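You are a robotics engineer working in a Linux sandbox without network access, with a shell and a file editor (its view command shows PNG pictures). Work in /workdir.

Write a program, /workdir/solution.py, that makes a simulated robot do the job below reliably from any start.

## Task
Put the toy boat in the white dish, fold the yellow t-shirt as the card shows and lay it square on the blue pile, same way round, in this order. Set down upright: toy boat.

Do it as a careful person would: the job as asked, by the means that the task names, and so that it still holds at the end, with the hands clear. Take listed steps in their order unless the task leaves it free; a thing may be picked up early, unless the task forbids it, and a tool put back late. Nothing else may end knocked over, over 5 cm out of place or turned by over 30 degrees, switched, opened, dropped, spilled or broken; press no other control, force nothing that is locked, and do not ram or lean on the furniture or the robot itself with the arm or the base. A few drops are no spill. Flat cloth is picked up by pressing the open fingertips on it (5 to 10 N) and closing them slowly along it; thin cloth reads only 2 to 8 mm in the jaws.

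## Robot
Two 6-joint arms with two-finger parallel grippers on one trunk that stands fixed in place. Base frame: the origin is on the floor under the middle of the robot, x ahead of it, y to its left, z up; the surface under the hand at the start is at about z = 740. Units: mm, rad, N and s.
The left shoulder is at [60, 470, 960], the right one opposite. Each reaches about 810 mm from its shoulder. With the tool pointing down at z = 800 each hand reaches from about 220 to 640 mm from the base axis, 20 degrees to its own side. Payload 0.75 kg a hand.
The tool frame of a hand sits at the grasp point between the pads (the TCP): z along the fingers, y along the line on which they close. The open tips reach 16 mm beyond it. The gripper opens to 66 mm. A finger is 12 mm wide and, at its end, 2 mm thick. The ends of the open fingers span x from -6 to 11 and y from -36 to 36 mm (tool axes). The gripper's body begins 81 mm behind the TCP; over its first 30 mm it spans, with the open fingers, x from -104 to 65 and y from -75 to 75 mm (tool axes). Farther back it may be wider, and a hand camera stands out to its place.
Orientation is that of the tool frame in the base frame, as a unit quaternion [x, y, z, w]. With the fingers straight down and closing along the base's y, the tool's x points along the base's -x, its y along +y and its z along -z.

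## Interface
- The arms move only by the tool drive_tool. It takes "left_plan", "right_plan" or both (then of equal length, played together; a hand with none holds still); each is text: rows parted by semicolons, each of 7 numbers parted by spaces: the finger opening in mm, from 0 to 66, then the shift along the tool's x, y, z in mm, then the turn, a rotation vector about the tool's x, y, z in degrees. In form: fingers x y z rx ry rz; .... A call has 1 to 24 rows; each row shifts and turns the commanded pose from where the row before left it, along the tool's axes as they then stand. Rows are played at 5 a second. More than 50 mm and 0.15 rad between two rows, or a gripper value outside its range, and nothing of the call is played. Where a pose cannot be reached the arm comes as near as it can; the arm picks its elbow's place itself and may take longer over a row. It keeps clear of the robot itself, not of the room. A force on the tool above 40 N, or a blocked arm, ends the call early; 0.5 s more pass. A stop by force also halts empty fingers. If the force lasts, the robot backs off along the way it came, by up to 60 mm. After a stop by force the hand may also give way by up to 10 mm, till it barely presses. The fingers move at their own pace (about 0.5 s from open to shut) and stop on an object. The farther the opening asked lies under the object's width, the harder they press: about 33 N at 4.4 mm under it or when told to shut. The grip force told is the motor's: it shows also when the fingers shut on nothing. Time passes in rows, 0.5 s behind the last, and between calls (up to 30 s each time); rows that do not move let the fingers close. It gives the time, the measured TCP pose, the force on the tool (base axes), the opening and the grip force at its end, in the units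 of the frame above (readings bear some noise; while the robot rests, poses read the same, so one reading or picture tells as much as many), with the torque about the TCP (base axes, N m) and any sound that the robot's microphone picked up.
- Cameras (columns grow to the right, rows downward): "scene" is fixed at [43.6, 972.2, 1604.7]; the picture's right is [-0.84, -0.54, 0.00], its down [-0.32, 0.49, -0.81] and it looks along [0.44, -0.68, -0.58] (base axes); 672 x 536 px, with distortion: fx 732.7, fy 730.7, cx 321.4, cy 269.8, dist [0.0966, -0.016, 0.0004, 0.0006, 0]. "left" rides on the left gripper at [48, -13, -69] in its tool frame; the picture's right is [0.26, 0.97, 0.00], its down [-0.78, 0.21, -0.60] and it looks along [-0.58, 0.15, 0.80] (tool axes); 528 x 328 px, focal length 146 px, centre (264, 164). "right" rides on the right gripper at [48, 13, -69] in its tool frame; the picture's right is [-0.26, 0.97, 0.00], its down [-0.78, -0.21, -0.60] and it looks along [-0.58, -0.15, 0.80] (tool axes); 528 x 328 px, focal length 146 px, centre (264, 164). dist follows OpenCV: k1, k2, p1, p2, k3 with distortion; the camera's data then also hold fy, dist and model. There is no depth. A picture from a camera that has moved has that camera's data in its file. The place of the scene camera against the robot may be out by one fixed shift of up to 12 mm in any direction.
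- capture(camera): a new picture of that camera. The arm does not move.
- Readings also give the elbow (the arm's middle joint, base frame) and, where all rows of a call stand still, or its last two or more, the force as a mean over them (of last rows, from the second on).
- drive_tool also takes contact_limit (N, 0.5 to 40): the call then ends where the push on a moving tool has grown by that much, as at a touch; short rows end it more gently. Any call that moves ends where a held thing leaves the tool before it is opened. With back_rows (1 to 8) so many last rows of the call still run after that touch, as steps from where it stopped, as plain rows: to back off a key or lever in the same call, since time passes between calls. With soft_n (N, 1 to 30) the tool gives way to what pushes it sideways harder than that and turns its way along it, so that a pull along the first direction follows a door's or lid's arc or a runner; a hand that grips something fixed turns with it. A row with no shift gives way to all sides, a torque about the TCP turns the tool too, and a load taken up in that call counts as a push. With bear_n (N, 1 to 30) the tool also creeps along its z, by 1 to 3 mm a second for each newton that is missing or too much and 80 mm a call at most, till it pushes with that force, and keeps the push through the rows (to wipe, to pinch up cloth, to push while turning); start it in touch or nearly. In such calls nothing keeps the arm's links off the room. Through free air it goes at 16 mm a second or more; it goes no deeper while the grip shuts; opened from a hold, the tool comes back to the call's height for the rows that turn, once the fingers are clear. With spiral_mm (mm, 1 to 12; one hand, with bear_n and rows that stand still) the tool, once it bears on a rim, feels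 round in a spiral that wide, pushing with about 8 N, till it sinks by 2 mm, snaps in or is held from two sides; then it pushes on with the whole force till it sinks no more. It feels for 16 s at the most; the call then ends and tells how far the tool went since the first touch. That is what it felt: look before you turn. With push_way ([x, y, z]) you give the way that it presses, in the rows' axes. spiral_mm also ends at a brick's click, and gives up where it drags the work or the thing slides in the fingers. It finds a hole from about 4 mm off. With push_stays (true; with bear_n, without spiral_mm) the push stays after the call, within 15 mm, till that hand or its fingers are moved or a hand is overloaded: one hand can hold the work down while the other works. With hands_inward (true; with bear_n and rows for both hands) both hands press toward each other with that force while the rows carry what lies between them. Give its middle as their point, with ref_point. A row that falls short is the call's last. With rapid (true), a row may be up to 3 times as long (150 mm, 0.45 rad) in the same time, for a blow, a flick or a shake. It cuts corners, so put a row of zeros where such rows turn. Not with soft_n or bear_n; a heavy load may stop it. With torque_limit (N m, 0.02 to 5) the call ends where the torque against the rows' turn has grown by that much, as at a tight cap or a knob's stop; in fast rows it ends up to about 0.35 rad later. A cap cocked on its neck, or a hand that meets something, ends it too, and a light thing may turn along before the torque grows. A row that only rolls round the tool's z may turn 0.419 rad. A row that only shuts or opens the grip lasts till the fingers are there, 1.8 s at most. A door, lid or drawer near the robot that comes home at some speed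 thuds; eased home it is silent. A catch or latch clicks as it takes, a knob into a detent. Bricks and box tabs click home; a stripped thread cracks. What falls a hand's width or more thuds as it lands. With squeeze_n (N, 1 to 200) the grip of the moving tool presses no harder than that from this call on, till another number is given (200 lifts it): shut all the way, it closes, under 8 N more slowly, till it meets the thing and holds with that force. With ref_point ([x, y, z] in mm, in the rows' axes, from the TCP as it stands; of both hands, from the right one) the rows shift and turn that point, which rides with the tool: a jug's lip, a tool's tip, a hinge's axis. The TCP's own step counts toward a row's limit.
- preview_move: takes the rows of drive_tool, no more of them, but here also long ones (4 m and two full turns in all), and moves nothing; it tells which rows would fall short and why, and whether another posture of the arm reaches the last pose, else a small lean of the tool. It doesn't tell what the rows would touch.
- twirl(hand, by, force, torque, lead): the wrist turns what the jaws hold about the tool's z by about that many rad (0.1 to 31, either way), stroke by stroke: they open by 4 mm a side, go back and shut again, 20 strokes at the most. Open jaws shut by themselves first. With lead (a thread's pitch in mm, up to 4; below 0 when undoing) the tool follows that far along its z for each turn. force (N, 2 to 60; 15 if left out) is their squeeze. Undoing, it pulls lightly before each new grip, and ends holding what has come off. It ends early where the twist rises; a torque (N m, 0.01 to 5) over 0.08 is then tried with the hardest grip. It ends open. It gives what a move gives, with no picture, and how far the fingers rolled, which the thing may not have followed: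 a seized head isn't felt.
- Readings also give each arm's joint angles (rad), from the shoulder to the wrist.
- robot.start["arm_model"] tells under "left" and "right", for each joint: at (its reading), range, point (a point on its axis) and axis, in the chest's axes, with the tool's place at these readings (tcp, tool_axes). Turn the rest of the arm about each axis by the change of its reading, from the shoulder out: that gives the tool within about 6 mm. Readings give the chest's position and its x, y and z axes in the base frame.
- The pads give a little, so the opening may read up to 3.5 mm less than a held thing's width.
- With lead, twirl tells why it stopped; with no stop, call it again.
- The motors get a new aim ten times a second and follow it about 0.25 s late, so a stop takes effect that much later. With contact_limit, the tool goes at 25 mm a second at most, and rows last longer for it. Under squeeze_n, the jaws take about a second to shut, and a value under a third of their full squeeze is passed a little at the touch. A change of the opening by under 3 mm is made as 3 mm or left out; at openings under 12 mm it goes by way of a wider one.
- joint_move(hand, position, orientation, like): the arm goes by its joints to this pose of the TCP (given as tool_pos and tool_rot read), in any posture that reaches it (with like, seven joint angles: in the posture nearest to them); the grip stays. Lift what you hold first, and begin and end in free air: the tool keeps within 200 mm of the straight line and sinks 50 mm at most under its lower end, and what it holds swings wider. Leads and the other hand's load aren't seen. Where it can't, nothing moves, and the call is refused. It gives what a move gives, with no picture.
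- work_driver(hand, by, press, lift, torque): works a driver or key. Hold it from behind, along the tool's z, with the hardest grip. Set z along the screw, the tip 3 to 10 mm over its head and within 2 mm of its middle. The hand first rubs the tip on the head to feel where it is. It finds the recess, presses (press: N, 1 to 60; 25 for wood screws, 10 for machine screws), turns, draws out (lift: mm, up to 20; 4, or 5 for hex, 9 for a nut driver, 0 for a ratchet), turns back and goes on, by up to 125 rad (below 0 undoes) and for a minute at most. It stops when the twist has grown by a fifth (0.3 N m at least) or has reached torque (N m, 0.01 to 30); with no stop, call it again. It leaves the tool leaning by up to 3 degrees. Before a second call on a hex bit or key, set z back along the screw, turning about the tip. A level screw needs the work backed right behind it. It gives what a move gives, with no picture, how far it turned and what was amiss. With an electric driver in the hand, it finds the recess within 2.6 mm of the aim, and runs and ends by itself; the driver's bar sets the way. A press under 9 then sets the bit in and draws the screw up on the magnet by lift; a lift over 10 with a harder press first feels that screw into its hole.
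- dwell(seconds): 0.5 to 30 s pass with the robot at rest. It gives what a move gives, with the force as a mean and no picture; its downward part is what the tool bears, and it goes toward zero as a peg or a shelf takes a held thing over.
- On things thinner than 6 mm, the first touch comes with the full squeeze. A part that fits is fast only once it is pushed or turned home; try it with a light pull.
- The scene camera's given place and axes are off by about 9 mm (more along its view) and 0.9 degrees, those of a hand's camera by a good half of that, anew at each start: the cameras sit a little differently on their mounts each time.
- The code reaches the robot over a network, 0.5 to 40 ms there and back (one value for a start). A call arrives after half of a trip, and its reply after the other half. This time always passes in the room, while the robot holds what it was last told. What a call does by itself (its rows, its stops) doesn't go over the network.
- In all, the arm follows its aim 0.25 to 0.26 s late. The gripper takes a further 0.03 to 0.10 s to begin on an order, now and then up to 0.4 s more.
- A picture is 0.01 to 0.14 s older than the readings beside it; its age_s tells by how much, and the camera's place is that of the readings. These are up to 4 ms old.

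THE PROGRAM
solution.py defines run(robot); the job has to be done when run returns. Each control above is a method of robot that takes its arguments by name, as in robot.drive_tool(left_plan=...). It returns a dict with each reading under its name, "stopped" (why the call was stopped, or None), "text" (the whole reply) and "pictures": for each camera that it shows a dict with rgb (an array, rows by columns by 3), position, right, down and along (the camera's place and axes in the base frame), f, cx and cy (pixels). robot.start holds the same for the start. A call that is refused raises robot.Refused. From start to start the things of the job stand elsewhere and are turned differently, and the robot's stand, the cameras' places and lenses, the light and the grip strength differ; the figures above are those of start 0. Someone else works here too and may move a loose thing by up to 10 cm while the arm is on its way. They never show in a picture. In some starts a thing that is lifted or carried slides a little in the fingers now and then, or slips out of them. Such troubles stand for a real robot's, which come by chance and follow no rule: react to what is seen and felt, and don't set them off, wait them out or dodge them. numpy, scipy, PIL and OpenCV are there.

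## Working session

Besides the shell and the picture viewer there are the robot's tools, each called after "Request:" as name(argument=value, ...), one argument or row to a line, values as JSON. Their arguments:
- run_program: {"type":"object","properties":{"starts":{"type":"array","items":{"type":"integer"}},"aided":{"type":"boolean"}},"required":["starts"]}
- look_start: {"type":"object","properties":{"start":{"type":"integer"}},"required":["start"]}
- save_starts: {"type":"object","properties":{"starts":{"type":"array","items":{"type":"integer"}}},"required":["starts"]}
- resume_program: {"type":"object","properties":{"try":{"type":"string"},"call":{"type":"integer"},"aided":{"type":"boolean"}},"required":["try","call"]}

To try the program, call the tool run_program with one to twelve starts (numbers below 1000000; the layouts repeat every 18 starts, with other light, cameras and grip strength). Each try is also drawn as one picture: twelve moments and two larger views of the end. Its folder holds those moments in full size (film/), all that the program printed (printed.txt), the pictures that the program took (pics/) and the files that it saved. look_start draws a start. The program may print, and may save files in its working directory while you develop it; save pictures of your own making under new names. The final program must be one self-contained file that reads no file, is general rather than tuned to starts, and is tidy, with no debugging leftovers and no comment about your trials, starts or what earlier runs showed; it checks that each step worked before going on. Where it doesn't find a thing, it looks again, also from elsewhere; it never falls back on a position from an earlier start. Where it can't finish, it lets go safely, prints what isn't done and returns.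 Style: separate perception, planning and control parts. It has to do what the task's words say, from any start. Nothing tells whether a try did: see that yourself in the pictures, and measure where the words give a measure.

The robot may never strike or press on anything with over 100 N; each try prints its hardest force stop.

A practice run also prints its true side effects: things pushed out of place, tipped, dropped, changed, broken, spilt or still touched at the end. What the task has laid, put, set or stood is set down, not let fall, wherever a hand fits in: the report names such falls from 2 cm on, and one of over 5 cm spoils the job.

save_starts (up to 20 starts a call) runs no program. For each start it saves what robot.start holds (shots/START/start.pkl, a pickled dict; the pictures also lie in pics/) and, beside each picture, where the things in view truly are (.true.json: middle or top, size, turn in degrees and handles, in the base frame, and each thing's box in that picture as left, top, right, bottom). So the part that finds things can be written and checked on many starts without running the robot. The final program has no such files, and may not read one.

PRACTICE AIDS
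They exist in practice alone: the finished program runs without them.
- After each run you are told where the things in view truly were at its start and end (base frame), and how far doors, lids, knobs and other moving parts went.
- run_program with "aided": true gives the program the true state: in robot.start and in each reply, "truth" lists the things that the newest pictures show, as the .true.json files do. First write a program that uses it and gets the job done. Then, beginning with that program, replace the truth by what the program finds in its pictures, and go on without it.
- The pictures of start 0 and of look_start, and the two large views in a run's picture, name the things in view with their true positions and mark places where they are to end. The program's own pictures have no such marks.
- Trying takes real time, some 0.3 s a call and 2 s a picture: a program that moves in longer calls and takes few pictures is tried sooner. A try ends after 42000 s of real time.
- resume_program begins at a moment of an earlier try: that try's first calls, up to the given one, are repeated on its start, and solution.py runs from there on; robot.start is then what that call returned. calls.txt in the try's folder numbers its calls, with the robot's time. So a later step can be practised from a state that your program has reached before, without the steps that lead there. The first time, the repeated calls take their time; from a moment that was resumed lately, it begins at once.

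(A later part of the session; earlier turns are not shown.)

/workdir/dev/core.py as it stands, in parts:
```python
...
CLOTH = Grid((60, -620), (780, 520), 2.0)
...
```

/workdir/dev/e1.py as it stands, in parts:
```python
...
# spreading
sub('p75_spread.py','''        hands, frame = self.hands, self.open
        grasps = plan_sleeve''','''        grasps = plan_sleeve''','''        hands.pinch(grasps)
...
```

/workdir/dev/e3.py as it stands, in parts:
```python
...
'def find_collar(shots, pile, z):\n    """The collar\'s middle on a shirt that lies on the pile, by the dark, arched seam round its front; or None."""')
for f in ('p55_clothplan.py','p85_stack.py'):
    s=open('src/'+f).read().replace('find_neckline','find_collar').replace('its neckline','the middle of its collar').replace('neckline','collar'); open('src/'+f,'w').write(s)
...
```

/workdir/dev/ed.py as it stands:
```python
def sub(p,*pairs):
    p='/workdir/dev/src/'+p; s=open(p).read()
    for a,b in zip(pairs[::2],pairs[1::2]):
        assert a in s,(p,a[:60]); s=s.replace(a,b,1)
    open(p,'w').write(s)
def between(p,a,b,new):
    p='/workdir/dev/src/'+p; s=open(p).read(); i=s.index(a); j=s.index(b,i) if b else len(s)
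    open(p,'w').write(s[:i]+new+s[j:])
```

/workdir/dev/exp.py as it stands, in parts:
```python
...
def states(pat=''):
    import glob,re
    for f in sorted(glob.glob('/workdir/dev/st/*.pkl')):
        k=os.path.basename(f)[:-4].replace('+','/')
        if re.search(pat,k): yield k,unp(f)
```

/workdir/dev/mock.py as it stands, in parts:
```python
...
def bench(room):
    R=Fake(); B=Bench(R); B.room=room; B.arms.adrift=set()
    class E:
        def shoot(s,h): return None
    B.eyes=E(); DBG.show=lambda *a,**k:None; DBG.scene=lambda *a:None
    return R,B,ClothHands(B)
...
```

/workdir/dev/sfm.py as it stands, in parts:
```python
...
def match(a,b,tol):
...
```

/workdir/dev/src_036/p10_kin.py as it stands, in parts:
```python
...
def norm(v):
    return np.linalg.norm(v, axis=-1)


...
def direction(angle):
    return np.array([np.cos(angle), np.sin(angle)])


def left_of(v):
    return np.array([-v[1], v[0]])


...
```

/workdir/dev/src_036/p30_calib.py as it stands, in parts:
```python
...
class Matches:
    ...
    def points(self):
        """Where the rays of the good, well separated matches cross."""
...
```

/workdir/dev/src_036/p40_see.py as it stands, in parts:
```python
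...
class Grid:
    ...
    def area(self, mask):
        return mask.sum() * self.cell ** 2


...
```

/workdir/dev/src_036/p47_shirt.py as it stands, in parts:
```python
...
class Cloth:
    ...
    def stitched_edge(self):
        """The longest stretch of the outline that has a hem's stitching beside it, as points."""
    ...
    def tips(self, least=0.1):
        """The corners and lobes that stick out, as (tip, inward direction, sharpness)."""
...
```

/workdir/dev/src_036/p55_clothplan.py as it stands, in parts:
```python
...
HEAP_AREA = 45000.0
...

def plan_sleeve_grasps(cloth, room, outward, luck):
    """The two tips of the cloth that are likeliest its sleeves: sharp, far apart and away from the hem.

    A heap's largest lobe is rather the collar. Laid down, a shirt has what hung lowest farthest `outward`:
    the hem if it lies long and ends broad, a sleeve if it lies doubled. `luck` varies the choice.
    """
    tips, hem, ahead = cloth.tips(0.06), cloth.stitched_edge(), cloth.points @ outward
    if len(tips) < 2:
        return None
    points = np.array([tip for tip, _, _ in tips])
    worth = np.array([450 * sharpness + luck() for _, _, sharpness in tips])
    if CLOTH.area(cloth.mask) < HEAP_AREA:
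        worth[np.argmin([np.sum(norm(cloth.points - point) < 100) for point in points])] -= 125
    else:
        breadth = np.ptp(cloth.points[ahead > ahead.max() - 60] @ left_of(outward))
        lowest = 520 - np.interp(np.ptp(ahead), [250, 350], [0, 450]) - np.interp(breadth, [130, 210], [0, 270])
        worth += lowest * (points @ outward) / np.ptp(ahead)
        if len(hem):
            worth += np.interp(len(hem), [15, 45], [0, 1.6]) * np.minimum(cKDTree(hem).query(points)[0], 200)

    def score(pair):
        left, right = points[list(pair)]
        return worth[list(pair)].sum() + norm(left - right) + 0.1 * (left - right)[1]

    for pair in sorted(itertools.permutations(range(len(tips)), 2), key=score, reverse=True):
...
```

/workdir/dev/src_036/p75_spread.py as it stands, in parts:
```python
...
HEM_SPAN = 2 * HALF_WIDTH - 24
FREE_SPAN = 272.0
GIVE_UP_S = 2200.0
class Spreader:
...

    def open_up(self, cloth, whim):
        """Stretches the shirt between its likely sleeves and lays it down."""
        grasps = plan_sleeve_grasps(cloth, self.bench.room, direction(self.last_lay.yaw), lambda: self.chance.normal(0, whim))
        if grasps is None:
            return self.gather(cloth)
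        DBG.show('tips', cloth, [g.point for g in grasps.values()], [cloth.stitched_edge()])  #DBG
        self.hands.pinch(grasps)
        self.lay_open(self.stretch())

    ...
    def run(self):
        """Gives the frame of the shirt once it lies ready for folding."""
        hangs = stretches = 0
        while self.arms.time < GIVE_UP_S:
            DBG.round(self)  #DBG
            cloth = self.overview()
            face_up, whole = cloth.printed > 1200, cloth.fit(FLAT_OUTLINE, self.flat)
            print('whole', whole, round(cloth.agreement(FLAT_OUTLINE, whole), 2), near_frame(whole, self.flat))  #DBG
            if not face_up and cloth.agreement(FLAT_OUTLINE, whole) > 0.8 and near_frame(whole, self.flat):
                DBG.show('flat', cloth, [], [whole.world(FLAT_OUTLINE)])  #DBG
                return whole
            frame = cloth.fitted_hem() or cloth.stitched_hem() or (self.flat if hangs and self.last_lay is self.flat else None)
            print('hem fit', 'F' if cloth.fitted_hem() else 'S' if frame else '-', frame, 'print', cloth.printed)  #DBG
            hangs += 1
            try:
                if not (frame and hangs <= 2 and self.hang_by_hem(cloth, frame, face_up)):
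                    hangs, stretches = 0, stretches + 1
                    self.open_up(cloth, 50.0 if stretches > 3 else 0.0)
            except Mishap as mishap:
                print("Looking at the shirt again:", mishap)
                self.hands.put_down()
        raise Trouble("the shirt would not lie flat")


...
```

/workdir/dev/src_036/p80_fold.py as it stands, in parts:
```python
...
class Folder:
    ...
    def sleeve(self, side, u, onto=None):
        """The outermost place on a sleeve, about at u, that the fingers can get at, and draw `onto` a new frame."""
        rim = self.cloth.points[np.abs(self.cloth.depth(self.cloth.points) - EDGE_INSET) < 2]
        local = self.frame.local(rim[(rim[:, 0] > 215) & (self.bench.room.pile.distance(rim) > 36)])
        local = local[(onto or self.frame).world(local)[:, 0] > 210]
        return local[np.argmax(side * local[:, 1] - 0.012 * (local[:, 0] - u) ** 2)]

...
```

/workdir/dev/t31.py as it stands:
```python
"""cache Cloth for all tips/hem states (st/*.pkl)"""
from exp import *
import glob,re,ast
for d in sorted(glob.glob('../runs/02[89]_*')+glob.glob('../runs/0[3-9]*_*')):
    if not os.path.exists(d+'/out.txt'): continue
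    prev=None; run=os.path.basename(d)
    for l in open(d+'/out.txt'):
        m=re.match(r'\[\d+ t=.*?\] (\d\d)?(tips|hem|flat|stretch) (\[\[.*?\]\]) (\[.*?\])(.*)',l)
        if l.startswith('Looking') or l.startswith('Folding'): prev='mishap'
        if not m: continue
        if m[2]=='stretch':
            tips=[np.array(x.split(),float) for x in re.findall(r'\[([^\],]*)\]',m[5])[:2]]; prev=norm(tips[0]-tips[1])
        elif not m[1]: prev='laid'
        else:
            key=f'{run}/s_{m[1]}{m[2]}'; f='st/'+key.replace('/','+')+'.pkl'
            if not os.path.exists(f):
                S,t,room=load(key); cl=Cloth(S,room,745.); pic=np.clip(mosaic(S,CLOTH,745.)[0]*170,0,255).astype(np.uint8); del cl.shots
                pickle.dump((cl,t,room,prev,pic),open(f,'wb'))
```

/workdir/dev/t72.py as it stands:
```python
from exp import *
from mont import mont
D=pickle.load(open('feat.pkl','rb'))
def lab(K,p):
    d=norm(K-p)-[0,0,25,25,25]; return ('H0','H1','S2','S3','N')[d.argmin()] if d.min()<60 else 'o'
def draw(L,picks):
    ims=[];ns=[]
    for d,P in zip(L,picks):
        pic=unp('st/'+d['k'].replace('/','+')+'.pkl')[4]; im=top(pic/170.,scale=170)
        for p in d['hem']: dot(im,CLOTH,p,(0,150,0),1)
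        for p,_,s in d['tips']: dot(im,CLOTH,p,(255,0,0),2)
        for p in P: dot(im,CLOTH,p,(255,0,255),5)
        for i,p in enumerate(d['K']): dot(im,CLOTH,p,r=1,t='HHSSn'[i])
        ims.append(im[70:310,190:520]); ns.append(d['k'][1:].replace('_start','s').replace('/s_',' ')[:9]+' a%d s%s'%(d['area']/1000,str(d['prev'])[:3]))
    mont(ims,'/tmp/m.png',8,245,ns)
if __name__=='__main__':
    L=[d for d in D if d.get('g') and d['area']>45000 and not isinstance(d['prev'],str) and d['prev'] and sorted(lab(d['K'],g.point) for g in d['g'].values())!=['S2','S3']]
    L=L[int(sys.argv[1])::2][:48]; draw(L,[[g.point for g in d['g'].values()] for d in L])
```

View /tmp/m.png

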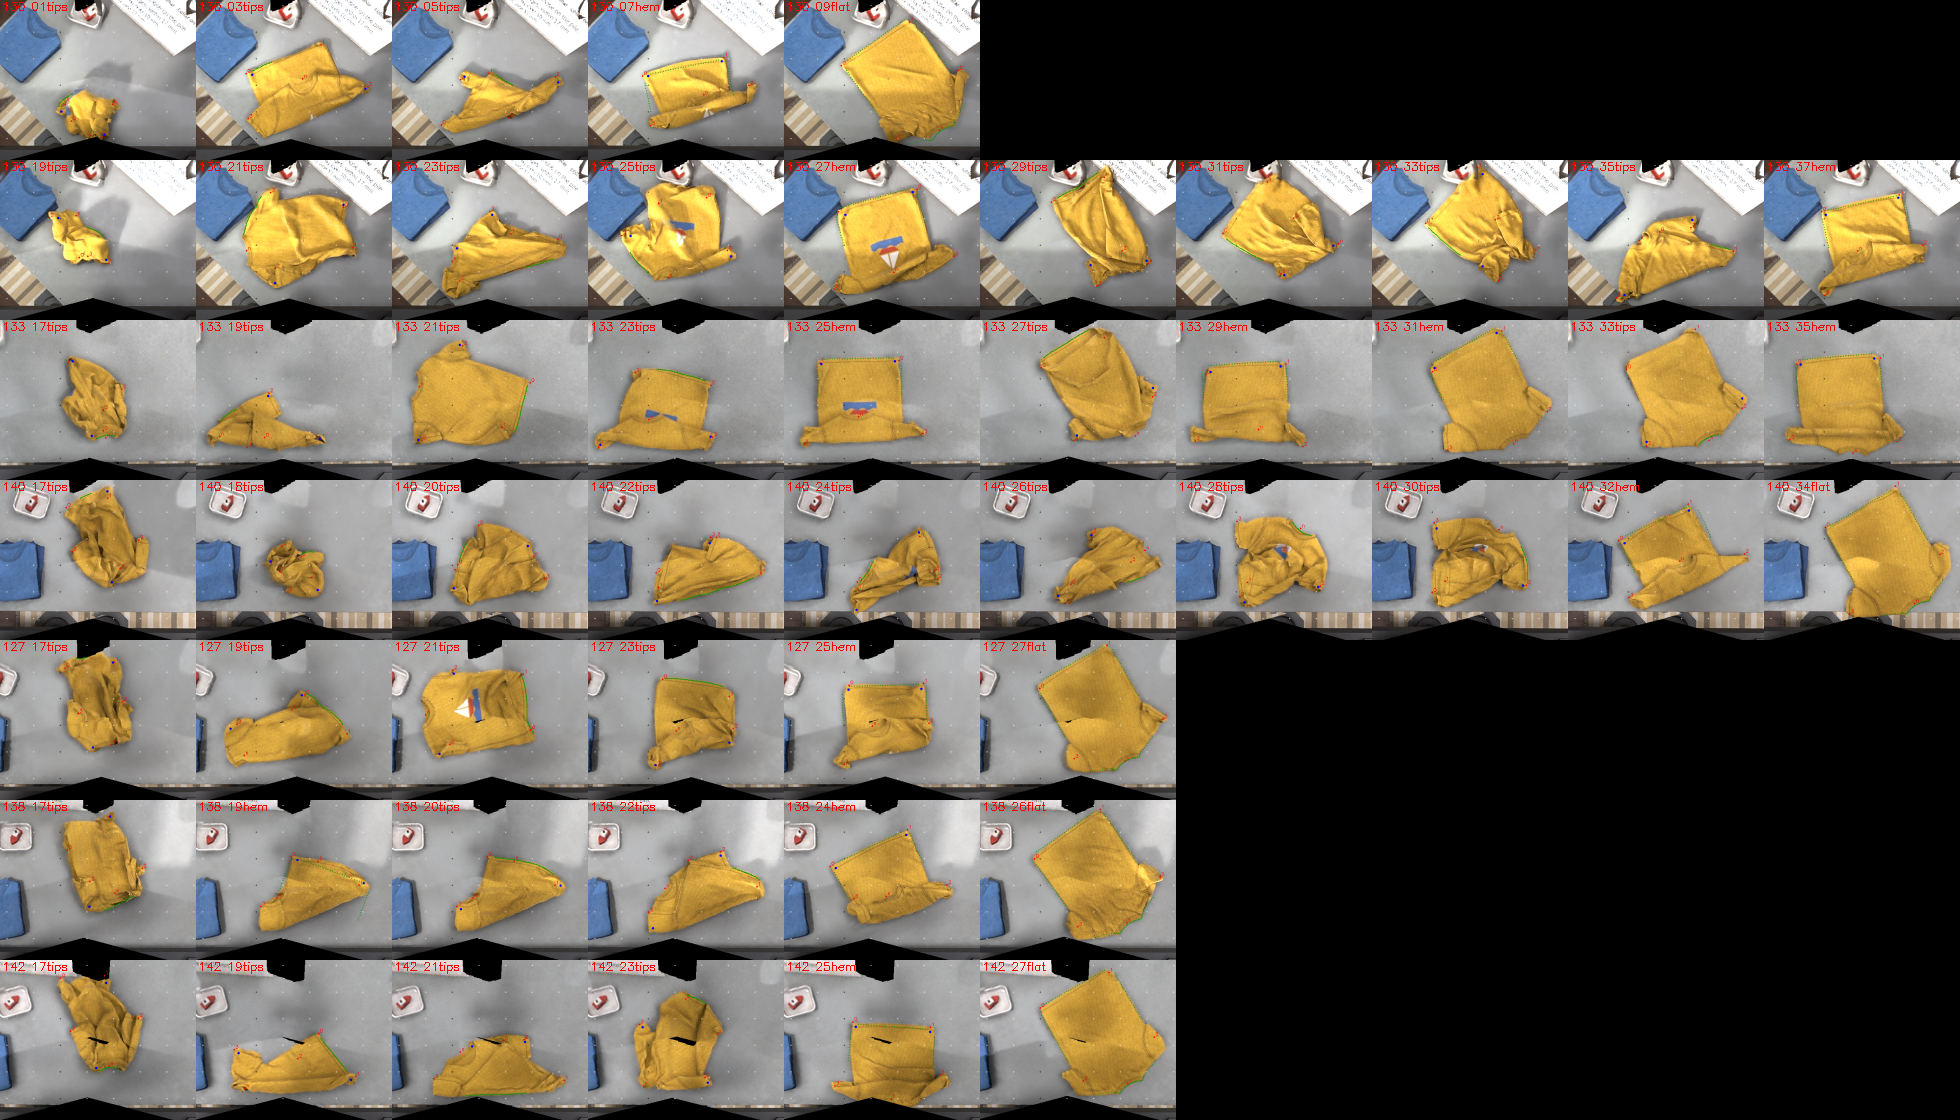

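```bash
cd /workdir/dev; grep -h "^whole" ../runs/036_start133/out.txt | tail -5; grep -h "^whole" ../runs/03[3-6]*/out.txt | awk '{print $(NF-1), $NF}' | awk '$1>0.6' | sort -n | tr '\n' ';'; echo; python3 - <<'E'
from ed import *
sub('p55_clothplan.py','def plan_sleeve_grasps(cloth, room, outward, luck):','def plan_sleeve_grasps(cloth, room, outward, hung_upright, luck):',
'''    the hem if it lies long and ends broad, a sleeve if it lies doubled. `luck` varies the choice.''',
'''    the hem if it `hung_upright`, or lies long and ends broad; else a sleeve. `luck` varies the choice.''',
'worth += lowest * (points','worth += (-700 if hung_upright else lowest) * (points')
sub('p75_spread.py','''    def open_up(self, cloth, whim):
        """Stretches the shirt between its likely sleeves and lays it down."""
        grasps = plan_sleeve_grasps(cloth, self.bench.room, direction(self.last_lay.yaw), lambda: self.chance.normal(0, whim))
''','''    def open_up(self, cloth, count):
        """Stretches the shirt between its likely sleeves and lays it down; each further time it guesses more freely."""
        grasps = plan_sleeve_grasps(cloth, self.bench.room, direction(self.last_lay.yaw), count <= 2 or self.last_lay is self.flat,
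                                    lambda: self.chance.normal(0, 50.0 * (count > 3)))
''','self.open_up(cloth, 50.0 if stretches > 3 else 0.0)','self.open_up(cloth, stretches)','FREE_SPAN = 272.0','FREE_SPAN = 220.0')
E
python3 build.py; python3 t31.py; cat > t77.py <<'E'
from t72 import *
import re
L=[];P=[]
for k,(cl,t,room,prev,pic) in states('tips$'):
    if not (k.endswith('s_03tips') or prev=='laid' or (not isinstance(prev,str) and prev and prev<200)): continue
    K=np.array(t['own_corners']+[t['neck']])[:,:2]; o=direction(0.56 if prev=='laid' else 0.15); r=[]
    for up in (False,True):
        g=plan_sleeve_grasps(cl,room,o,up,lambda:0); r.append(''.join(sorted(lab(K,x.point)[0] for x in (g or {}).values())))
    print(k,str(prev)[:3],*r)
    if r!=['SS','SS']: L.append(dict(k=k,hem=cl.stitched_edge(),tips=cl.tips(0.06),K=K,area=CLOTH.area(cl.mask),prev=prev)); P.append([x.point for x in g.values()])
draw(L,P)
E
python3 t77.py
```

```text
whole Frame(centre=array([ 284.5, -352.7]), yaw=np.float64(0.5548925778347047)) 0.61 True
whole Frame(centre=array([ 299.9, -276.2]), yaw=np.float64(1.1481483120537201)) 0.29 False
whole Frame(centre=array([ 251.1, -307.2]), yaw=np.float64(0.48231784003549083)) 0.75 True
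whole Frame(centre=array([ 263.3, -300.8]), yaw=np.float64(0.4701918230646114)) 0.73 True
whole Frame(centre=array([ 219.4, -189.9]), yaw=np.float64(0.4711203102553449)) 0.41 False
0.61 True;0.62 False;0.63 False;0.63 False;0.67 True;0.68 True;0.69 True;0.73 True;0.75 True;0.78 True;0.8 True;0.83 True;0.86 True;0.88 True;0.88 True;0.89 True;0.91 True;0.92 True;0.92 True;0.93 True;0.94 True;0.95 True;0.95 True;0.95 True;0.96 True;0.96 True;0.96 True;0.96 True;0.97 True;0.97 True;0.97 True;0.97 True;0.97 True;0.98 True;0.98 True;0.98 True;0.98 True;0.98 True;0.98 True;0.99 True;0.99 True;0.99 True;0.99 True;0.99 True;0.99 True;0.99 True;0.99 True;1.0 True;1.0 True;1.0 True;1.0 True;1.0 True;1.0 True;1.0 True;1.0 True;1.0 True;1.0 True;1.0 True;1.0 True;1.0 True;1.0 True;1.0 True;1.0 True;1.0 True;1.0 True;1.0 True;1.0 True;1.0 True;1.0 True;1.0 True;1.0 True;1.0 True;1.0 True;1.0 True;1.0 True;1.0 True;1.0 True;1.0 True;1.0 True;1.0 True;1.0 True;
028_start0/s_03tips 464 SS SS
028_start1/s_05tips lai SS SS
028_start10/s_03tips 254 NS NS
028_start3/s_03tips 494 Ho Ho
029_start22/s_05tips lai SS NS
030_start30/s_03tips 305 NS NS
030_start31/s_03tips mis SS SS
030_start40/s_09tips lai HN HN
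031_start37/s_27tips lai HS So
031_start47/s_28tips lai SS SS
031_start58/s_22tips lai SS NS
032_start61/s_03tips 460 SS SS
032_start69/s_03tips mis So So
032_start70/s_07tips lai SS NS
034_start104/s_10tips lai SS SS
034_start104/s_36tips lai SS SS
034_start90/s_21tips lai SS NS
034_start97/s_30tips lai SS SS
035_start108/s_19tips 142 NS NS
035_start110/s_19tips 157 NS NS
035_start112/s_03tips 406 HS SS
035_start112/s_11tips lai SS NS
035_start113/s_03tips 329 SS NS
035_start113/s_21tips 156 Ho No
035_start117/s_18tips 158 So oo
035_start118/s_18tips 149 HN NS
035_start121/s_19tips 173 NS NS
035_start121/s_25tips lai HN SS
035_start121/s_31tips lai SS SS
035_start122/s_03tips mis HS HS
035_start122/s_13tips lai SS SS
035_start125/s_28tips lai SS SS
036_start126/s_17tips 141 NS NS
036_start127/s_17tips 144 HN NS
036_start128/s_17tips 141 So No
036_start130/s_03tips 429 SS SS
036_start130/s_29tips lai NS NS
036_start131/s_17tips 142 HS NS
036_start133/s_17tips 149 HN No
036_start133/s_27tips lai SS NS
036_start133/s_33tips lai SS SS
036_start137/s_17tips 142 NS NN
036_start138/s_17tips 148 Ho No
036_start140/s_17tips 148 HN NS
036_start141/s_17tips 154 NS NS
036_start142/s_17tips 146 HN NS
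```

View /tmp/m.png

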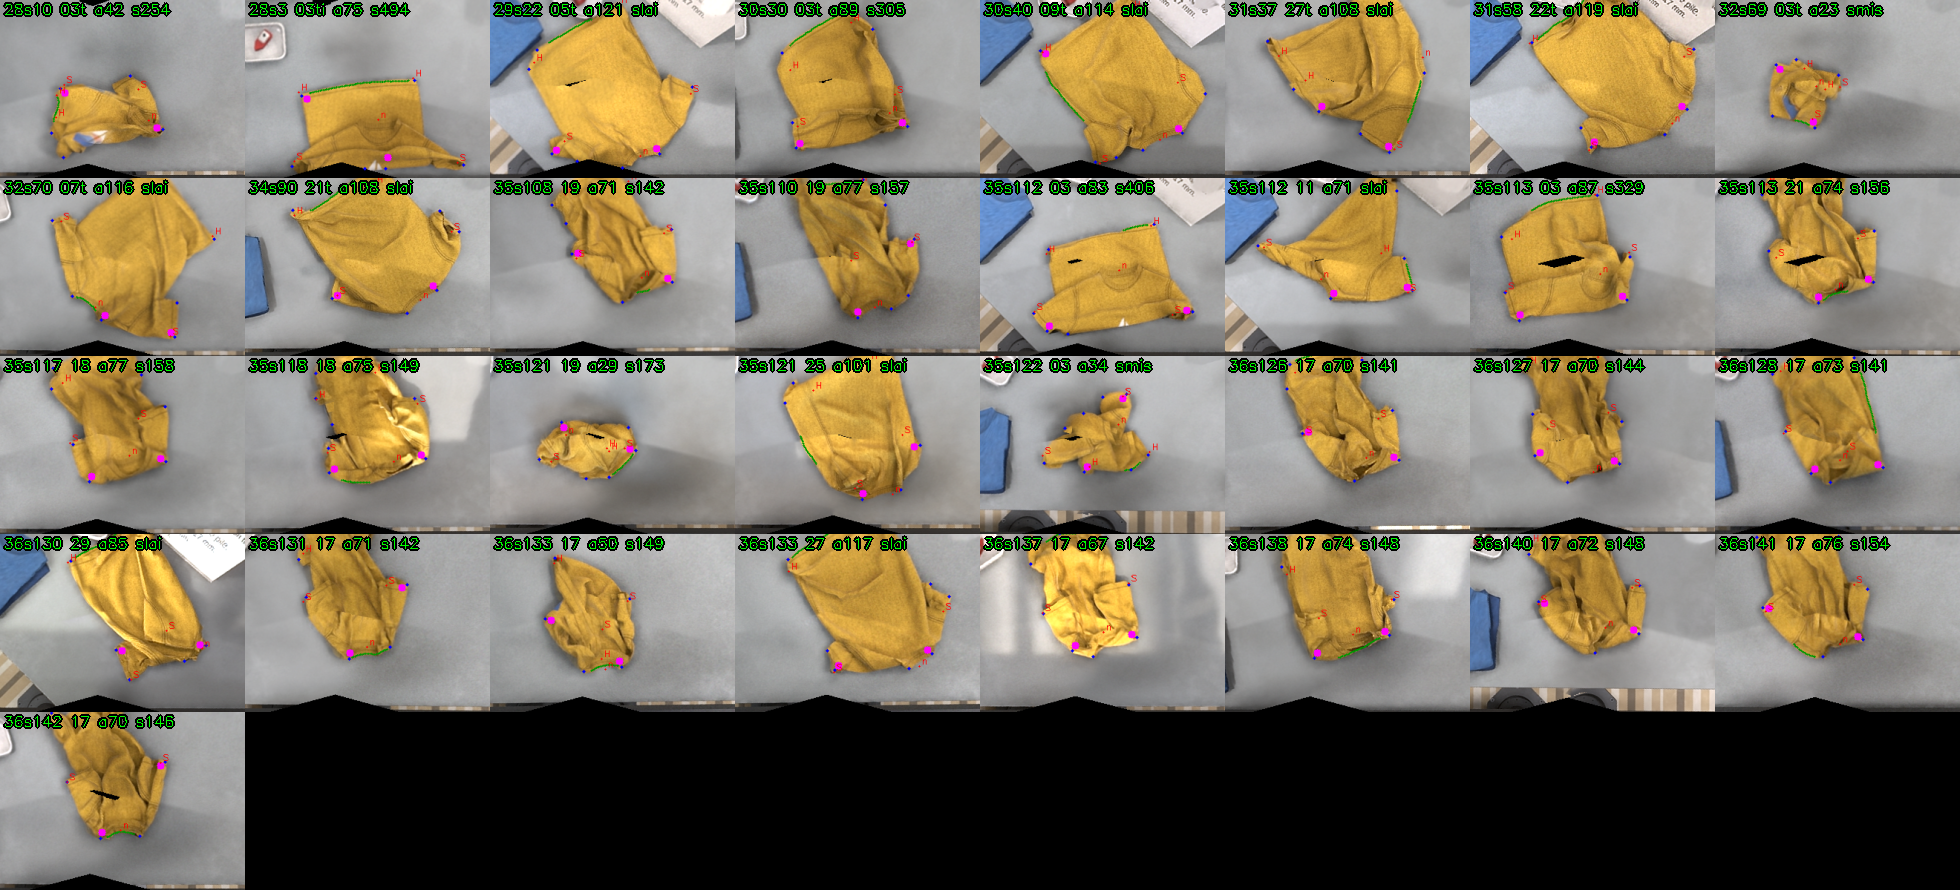

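```bash
cd /workdir/dev; python3 - <<'E'
from ed import *
between('p55_clothplan.py','    if CLOTH.area(cloth.mask) < HEAP_AREA:','    def score(pair):','''    share = (points @ outward - ahead.min()) / np.ptp(ahead)
    if CLOTH.area(cloth.mask) < HEAP_AREA:
        worth[np.argmin([np.sum(norm(cloth.points - point) < 100) for point in points])] -= 125
    elif hung_upright:
        worth += np.interp(share, [0, 0.3, 0.55, 0.72], [0, 130, 130, -400])
    else:
        breadth = np.ptp(cloth.points[ahead > ahead.max() - 60] @ left_of(outward))
        worth += share * (520 - np.interp(np.ptp(ahead), [250, 350], [0, 450]) - np.interp(breadth, [130, 210], [0, 270]))
        if len(hem):
            worth += np.interp(len(hem), [15, 45], [0, 1.6]) * np.minimum(cKDTree(hem).query(points)[0], 200)

''')
E
python3 build.py; python3 t77.py | awk '{k=($2=="lai")?"lai":($2<200?"unf":"2nd"); c[k" old "$3]++; c[k" new "$4]++} END{for(i in c) print i,c[i]}' | sort
```

```text
2nd new HS 1
2nd new Ho 1
2nd new NS 2
2nd new SS 6
2nd new So 1
2nd old HS 2
2nd old Ho 1
2nd old NS 2
2nd old SS 5
2nd old So 1
lai new HN 2
lai new HS 1
lai new NS 1
lai new No 1
lai new SS 14
lai old HN 2
lai old HS 1
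lai old NS 1
lai old SS 15
unf new NS 3
unf new SS 10
unf new So 3
unf old HN 5
unf old HS 1
unf old Ho 2
unf old NS 6
unf old So 2
```

View /tmp/m.png

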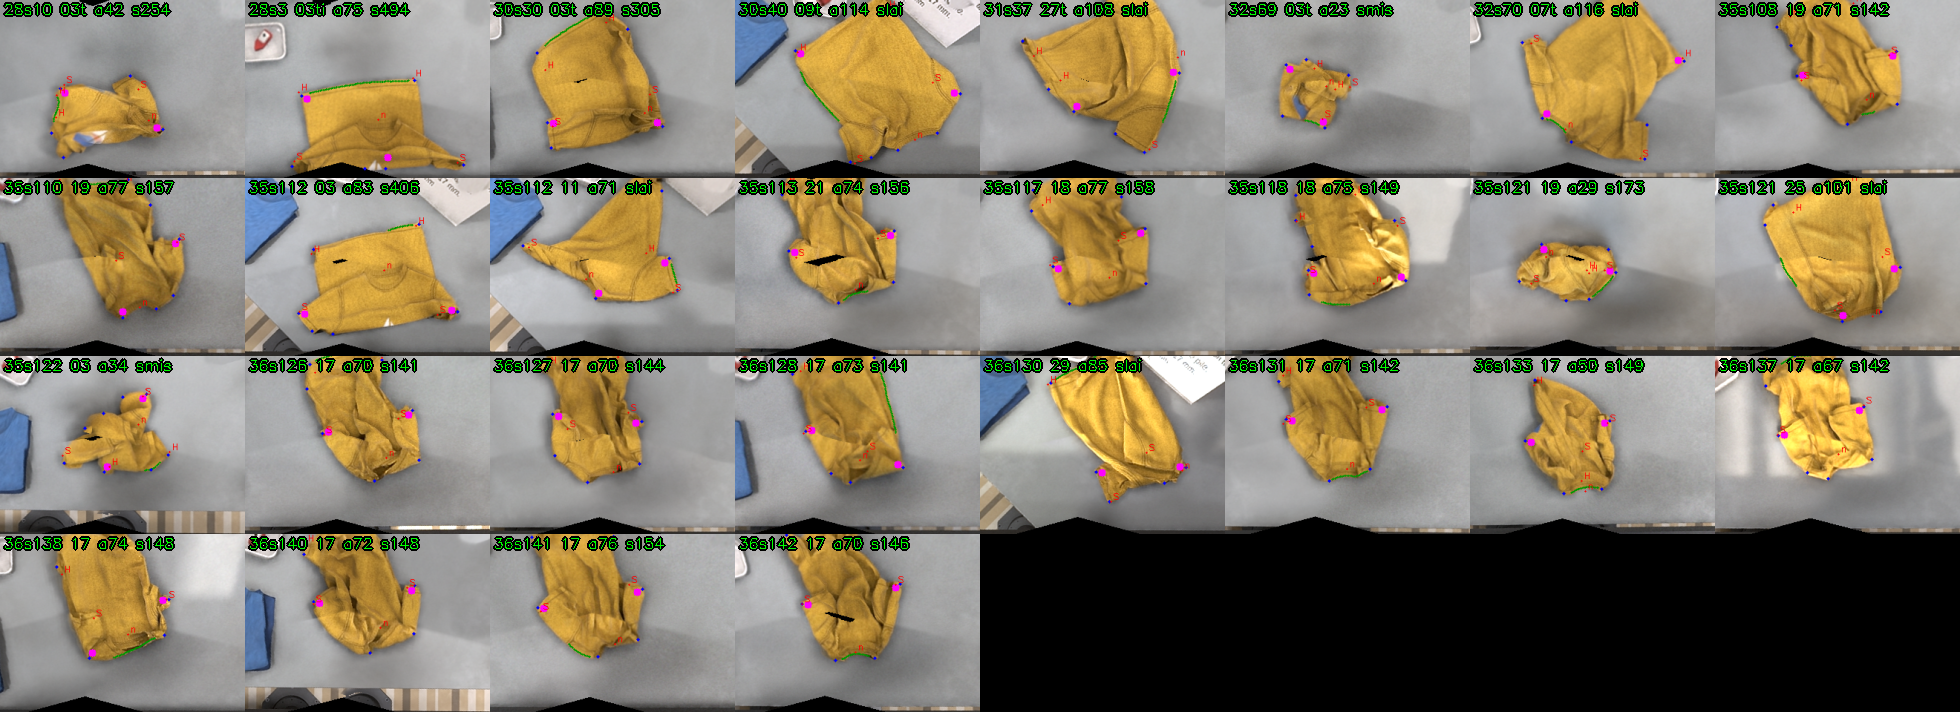

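```bash
cd /workdir/dev; sed -i 's/count <= 2 or self.last_lay is self.flat,/count <= 2,/' src/p75_spread.py; cat > t78.py <<'E'
import glob,re,numpy as np,sys
np.set_printoptions(precision=0,suppress=True,linewidth=200)
num=lambda s: np.array(re.findall(r'-?\d+\.?\d*(?:e-?\d+)?',s.replace('float64','')),float)
R=[]
for f in sorted(glob.glob('../runs/03[3-6]*/out.txt')):
    fr=[];first=False
    for l in open(f):
        if re.match(r'\[.*?\] \d\dflat',l): fr=[];ti=[];tr=0
        elif l.startswith('frame'): fr.append(num(l))
        elif l.startswith('turn in'): ti.append(num(l))
        elif l.startswith('trim'): tr+=1
        elif l.startswith('package'): pk=num(l); first=True
        elif l.startswith('  size') and first:
            first=False; e=fr[-1][4:].reshape(-1,3); e1=fr[1][4:].reshape(-1,3); s=num(l)
            R.append([ti[0][0],ti[0][1],e1[1:5,1].mean(),e[1:5,1].mean(),e[1:5,2].mean(),e[5:9,1].mean(),e[5:9,2].mean(),tr,pk[4],s[1]]); print(f[8:-8].ljust(13),np.array(R[-1]))
R=np.array(R); print('su sv L1 L R Lh Rh trims pkw sv'); print(R.mean(0),R.std(0)); print(np.corrcoef(R.T)[-1]*100,np.corrcoef(R.T)[2]*100)
E
python3 t78.py; python3 - <<'E'
import json
for l in open('/workdir/runs/036_start132/texts.log'):
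    if 'joint 6' in l: n=int(l.split()[0]); print(l[:300])
for l in open('/workdir/runs/036_start132/calls.log'):
    c=json.loads(l)
    if n-3<=c['n']<=n+3 and c['name']!='capture': print(c['n'],c['name'],c['r']['left_joint angles'],c['r']['left_tool_pos'],c['r']['time_s'])
E
grep -n "def reachable" -B22 -A28 src/p10_kin.py
```

```text
033_start71   [142. 167.  92.  92.  90.  80.  76.   0. 193.  10.]
033_start73   [113. 233.  86.  93.  94.  88.  86.   0. 196.   2.]
033_start74   [111. 229.  76.  75.  92.  82.  82.   0. 174. -16.]
033_start78   [107. 225.  81.  87.  93.  81.  74.   0. 188.  -8.]
033_start79   [110. 229.  92.  88.  85.  88.  85.   0. 202.  15.]
033_start80   [121. 190.  92.  93.  97.  90.  89.   0. 193.  -3.]
033_start81   [107. 228.  96.  91.  92.  86.  82.   0. 193.   2.]
033_start83   [138. 195.  82.  84.  90.  84.  85.   0. 189.  -6.]
033_start84   [109. 217.  73.  79.  88.  83.  72.   0. 195.  -9.]
033_start87   [127. 205.  93.  89.  82.  84.  78.   0. 190.  -1.]
033_start88   [149. 196.  86.  91.  88.  83.  80.   0. 183.  -4.]
034_start101  [121. 222. 100.  90.  90.  75.  84.   0. 188.  14.]
034_start101  [116. 220.  96.  90.  91.  90.  88.   0. 193.   2.]
034_start102  [121. 218.  96.  98.  94.  84.  83.   0. 197.   4.]
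034_start102  [132. 166.  78.  91.  94.  84.  79.   0. 194.  -2.]
034_start104  [112. 226.  89.  92.  97.  86.  78.   0. 197.  -4.]
034_start105  [104. 225.  90.  90.  92.  90.  86.   0. 198.   3.]
034_start105  [124. 216.  94.  96.  94.  86.  85.   0. 203.  13.]
034_start106  [125. 210.  60.  89.  91.  86.  87.   0. 183.  -4.]
034_start106  [114. 188.  64.  78.  92.  83.  82.   0. 180.  -7.]
034_start90   [107. 230.  82.  92.  92.  84.  77.   0. 190. -11.]
034_start90   [130. 206.  95.  90.  92.  87.  84.   0. 189. -12.]
034_start91   [105. 222.  83.  90.  96.  88.  83.   0. 195.   9.]
034_start93   [129. 211.  80.  82.  89.  84.  74.   0. 184.  -4.]
034_start93   [129. 184.  69.  84.  93.  85.  85.   0. 185.  -6.]
034_start95   [113. 229.  96.  87.  87.  88.  87.   0. 200.  -0.]
034_start97   [105. 230.  81.  86.  91.  86.  85.   0. 189.  -1.]
034_start98   [110. 230.  72.  81.  90.  84.  76.   0. 182.  -6.]
034_start98   [114. 183.  80.  89.  96.  85.  83.   0. 195.  10.]
035_start108  [106. 230.  95.  91.  91.  90.  90.   0. 205.  11.]
035_start108  [126. 210. 101.  99. 102.  85.  87.   0. 205.   5.]
035_start110  [106. 227.  71.  79.  92.  85.  76.   0. 178. -12.]
035_start110  [108. 184.  72.  78.  93.  82.  80.   0. 186.  -9.]
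035_start111  [138. 220.  68.  73.  85.  84.  73.   0. 170. -24.]
035_start113  [113. 189.  86.  84.  93.  74.  83.   0. 187.  -2.]
035_start115  [110. 225.  92.  94. 103.  87.  83.   0. 201.  -5.]
035_start116  [107. 220.  80.  79.  91.  84.  83.   0. 179.  -5.]
035_start117  [115. 230.  93.  83.  89.  78.  83.   0. 192.  -0.]
035_start117  [121. 180.  86.  86.  91.  82.  83.   0. 194.   0.]
035_start118  [116. 226.  90.  91.  94.  90.  87.   0. 190.  -4.]
035_start118  [116. 221.  97.  94.  92.  87.  88.   0. 196.  13.]
035_start121  [112. 216. 105. 100.  93.  84.  84.   1. 207.  13.]
035_start125  [105. 223.  76.  84.  98.  84.  80.   0. 204.  -6.]
036_start126  [110. 228.  84.  90.  92.  85.  79.   0. 186.  -3.]
036_start126  [106. 182.  74.  84.  91.  84.  81.   0. 182. -12.]
036_start127  [125. 189.  89.  92.  96.  85.  81.   0. 192.  -3.]
036_start127  [126. 187.  76.  80.  92.  82.  79.   0. 178. -18.]
036_start128  [110. 231.  72.  86.  90.  84.  82.   0. 180.  -6.]
036_start128  [133. 207.  86.  92.  96.  87.  83.   0. 199.  -6.]
036_start130  [125. 167.  63.  80.  94.  85.  75.   0. 195.  13.]
036_start131  [115. 222.  94.  91.  90.  85.  84.   0. 196.  -2.]
036_start131  [130. 192.  92.  93. 105.  94.  95.   1. 203.   9.]
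036_start132  [122. 223.  88.  93.  93.  86.  83.   0. 197.  -1.]
036_start132  [132. 144. 102.  93.  97.  89.  92.   0. 198.   5.]
036_start133  [107. 225.  80.  89.  94.  92.  87.   0. 192.   4.]
036_start137  [111. 226.  75.  80.  90.  84.  85.   0. 182.   9.]
036_start137  [112. 196.  88.  90.  90.  86.  84.   0. 181.  -6.]
036_start138  [137. 196. 106.  93.  90.  84.  86.   0. 194.   9.]
036_start138  [126. 184.  93.  97.  96.  88.  89.   0. 200.   9.]
036_start140  [116. 231.  85.  90.  92.  84.  77.   0. 191. -20.]
036_start140  [119. 223.  82.  84.  89.  89.  87.   0. 190. -22.]
036_start141  [110. 228.  92.  96.  92.  88.  83.   0. 194.  -3.]
036_start141  [125. 167.  94.  93.  92.  83.  84.   0. 192.   2.]
036_start142  [110. 228.  70.  84.  92.  85.  76.   0. 178. -17.]
036_start142  [138. 183.  79.  86.  94.  85.  85.   0. 185. -10.]
su sv L1 L R Lh Rh trims pkw sv
[118. 209.  85.  88.  92.  85.  83.   0. 191.  -2.] [11. 21. 10.  6.  4.  3.  5.  0.  8.  9.]
[  3. -13.  52.  53.  16.  12.  44.  25.  63. 100.] [ 14.   4. 100.  75.  13.  14.  50.  22.  64.  52.]
118-    shoulder = np.arctan2(norm(wrist[:2]), wrist[2]) - rise - crank
119-    elbow = np.arccos((span ** 2 - upper ** 2 - FOREARM ** 2) / (2 * upper * FOREARM)) + crank
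120-    rest = (rot_z(swing) @ rot_y(shoulder + elbow)).T @ pose.R
121-    return np.array([sign * swing, shoulder, elbow, sign * np.arctan2(rest[1, 2], rest[0, 2]),
122-                     np.arccos(np.clip(rest[2, 2], -1, 1)), sign * np.arctan2(rest[2, 1], -rest[2, 0])])
123-
124-
125-def within_span(hand, pose):
126-    """Whether shoulder and elbow bring the wrist to this pose with a margin."""
127-    wrist = pose.p - pose.R[:, 2] * WRIST_TO_TCP - SHOULDER[hand]
128-    lowest_elbow = np.array([np.sin(UPPER_ARM_LOWEST), np.cos(UPPER_ARM_LOWEST)]) * norm(UPPER_ARM)
129-    in_plane = np.array([norm(wrist[:2]), wrist[2]])
130-    return 60 < norm(wrist) < WRIST_SPAN and (in_plane[1] > lowest_elbow[1] or norm(in_plane - lowest_elbow) < FOREARM)
131-
132-
133-def clear_of_trunk(pose):
134-    """Whether the gripper stays off the robot's trunk, a low slab behind the table's edge."""
135-    tip = tip_of(pose)
136-    body = tip - pose.R[:, 2] * TIP_TO_BODY
137-    return tip[2] > TRUNK_TOP or (tip[0] > 205 and body[0] > 268 - 0.3 * (tip[2] - TABLE_Z))
138-
139-
140:def reachable(hand, pose):
141-    """Whether the arm takes this pose inside its limits and away from singular postures."""
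142-    if not (within_span(hand, pose) and clear_of_trunk(pose)):
143-        return False
144-    q = inverse(hand, pose)
145-    return bool(np.all(q > JOINT_LOW + 0.1) and np.all(q < JOINT_HIGH - 0.02)
146-                and 0.2 < q[4] < 2.07 and abs(q[3]) < 1.9 and abs(q[5]) < 2.9)
147-
148-
149-def points_in(boxes):
150-    return np.array([point for box in boxes for point in itertools.product(*np.linspace(*box, 4).T)])
151-
152-
153-# Corners of boxes in the tool's axes: round the gripper's body, its fingers, their tips, its camera and the wrist.
154-GRIPPER_BOXES = np.array([[[-104, -75, -135], [65, 75, -81]], [[-15, -50, -81], [15, 50, -20]],
155-                          [[-8, -30, -20], [11, 30, 16]], [[28, -34, -95], [62, 34, -60]],
156-                          [[-50, -50, -250], [50, 50, -135]]], float)
157-GRIPPER_POINTS = points_in(GRIPPER_BOXES)
158-# More closely, the body is a cross of the fingers' rail and a bracket.
159-BODY_POINTS = points_in([[[-40, -75, -135], [40, 75, -81]], [[-104, -34, -135], [65, 34, -81]], *GRIPPER_BOXES[3:]])
160-
161-
162-def body_points(pose):
163-    """Points all over the gripper behind its fingers."""
164-    return pose.p + BODY_POINTS @ pose.R.T
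165-
166-
167-def hand_gap(a, b):
168-    """About how much room is left between two grippers at these poses."""Traceback (most recent call last):
  File "<stdin>", line 6, in <module>
NameError: name 'n' is not defined
```

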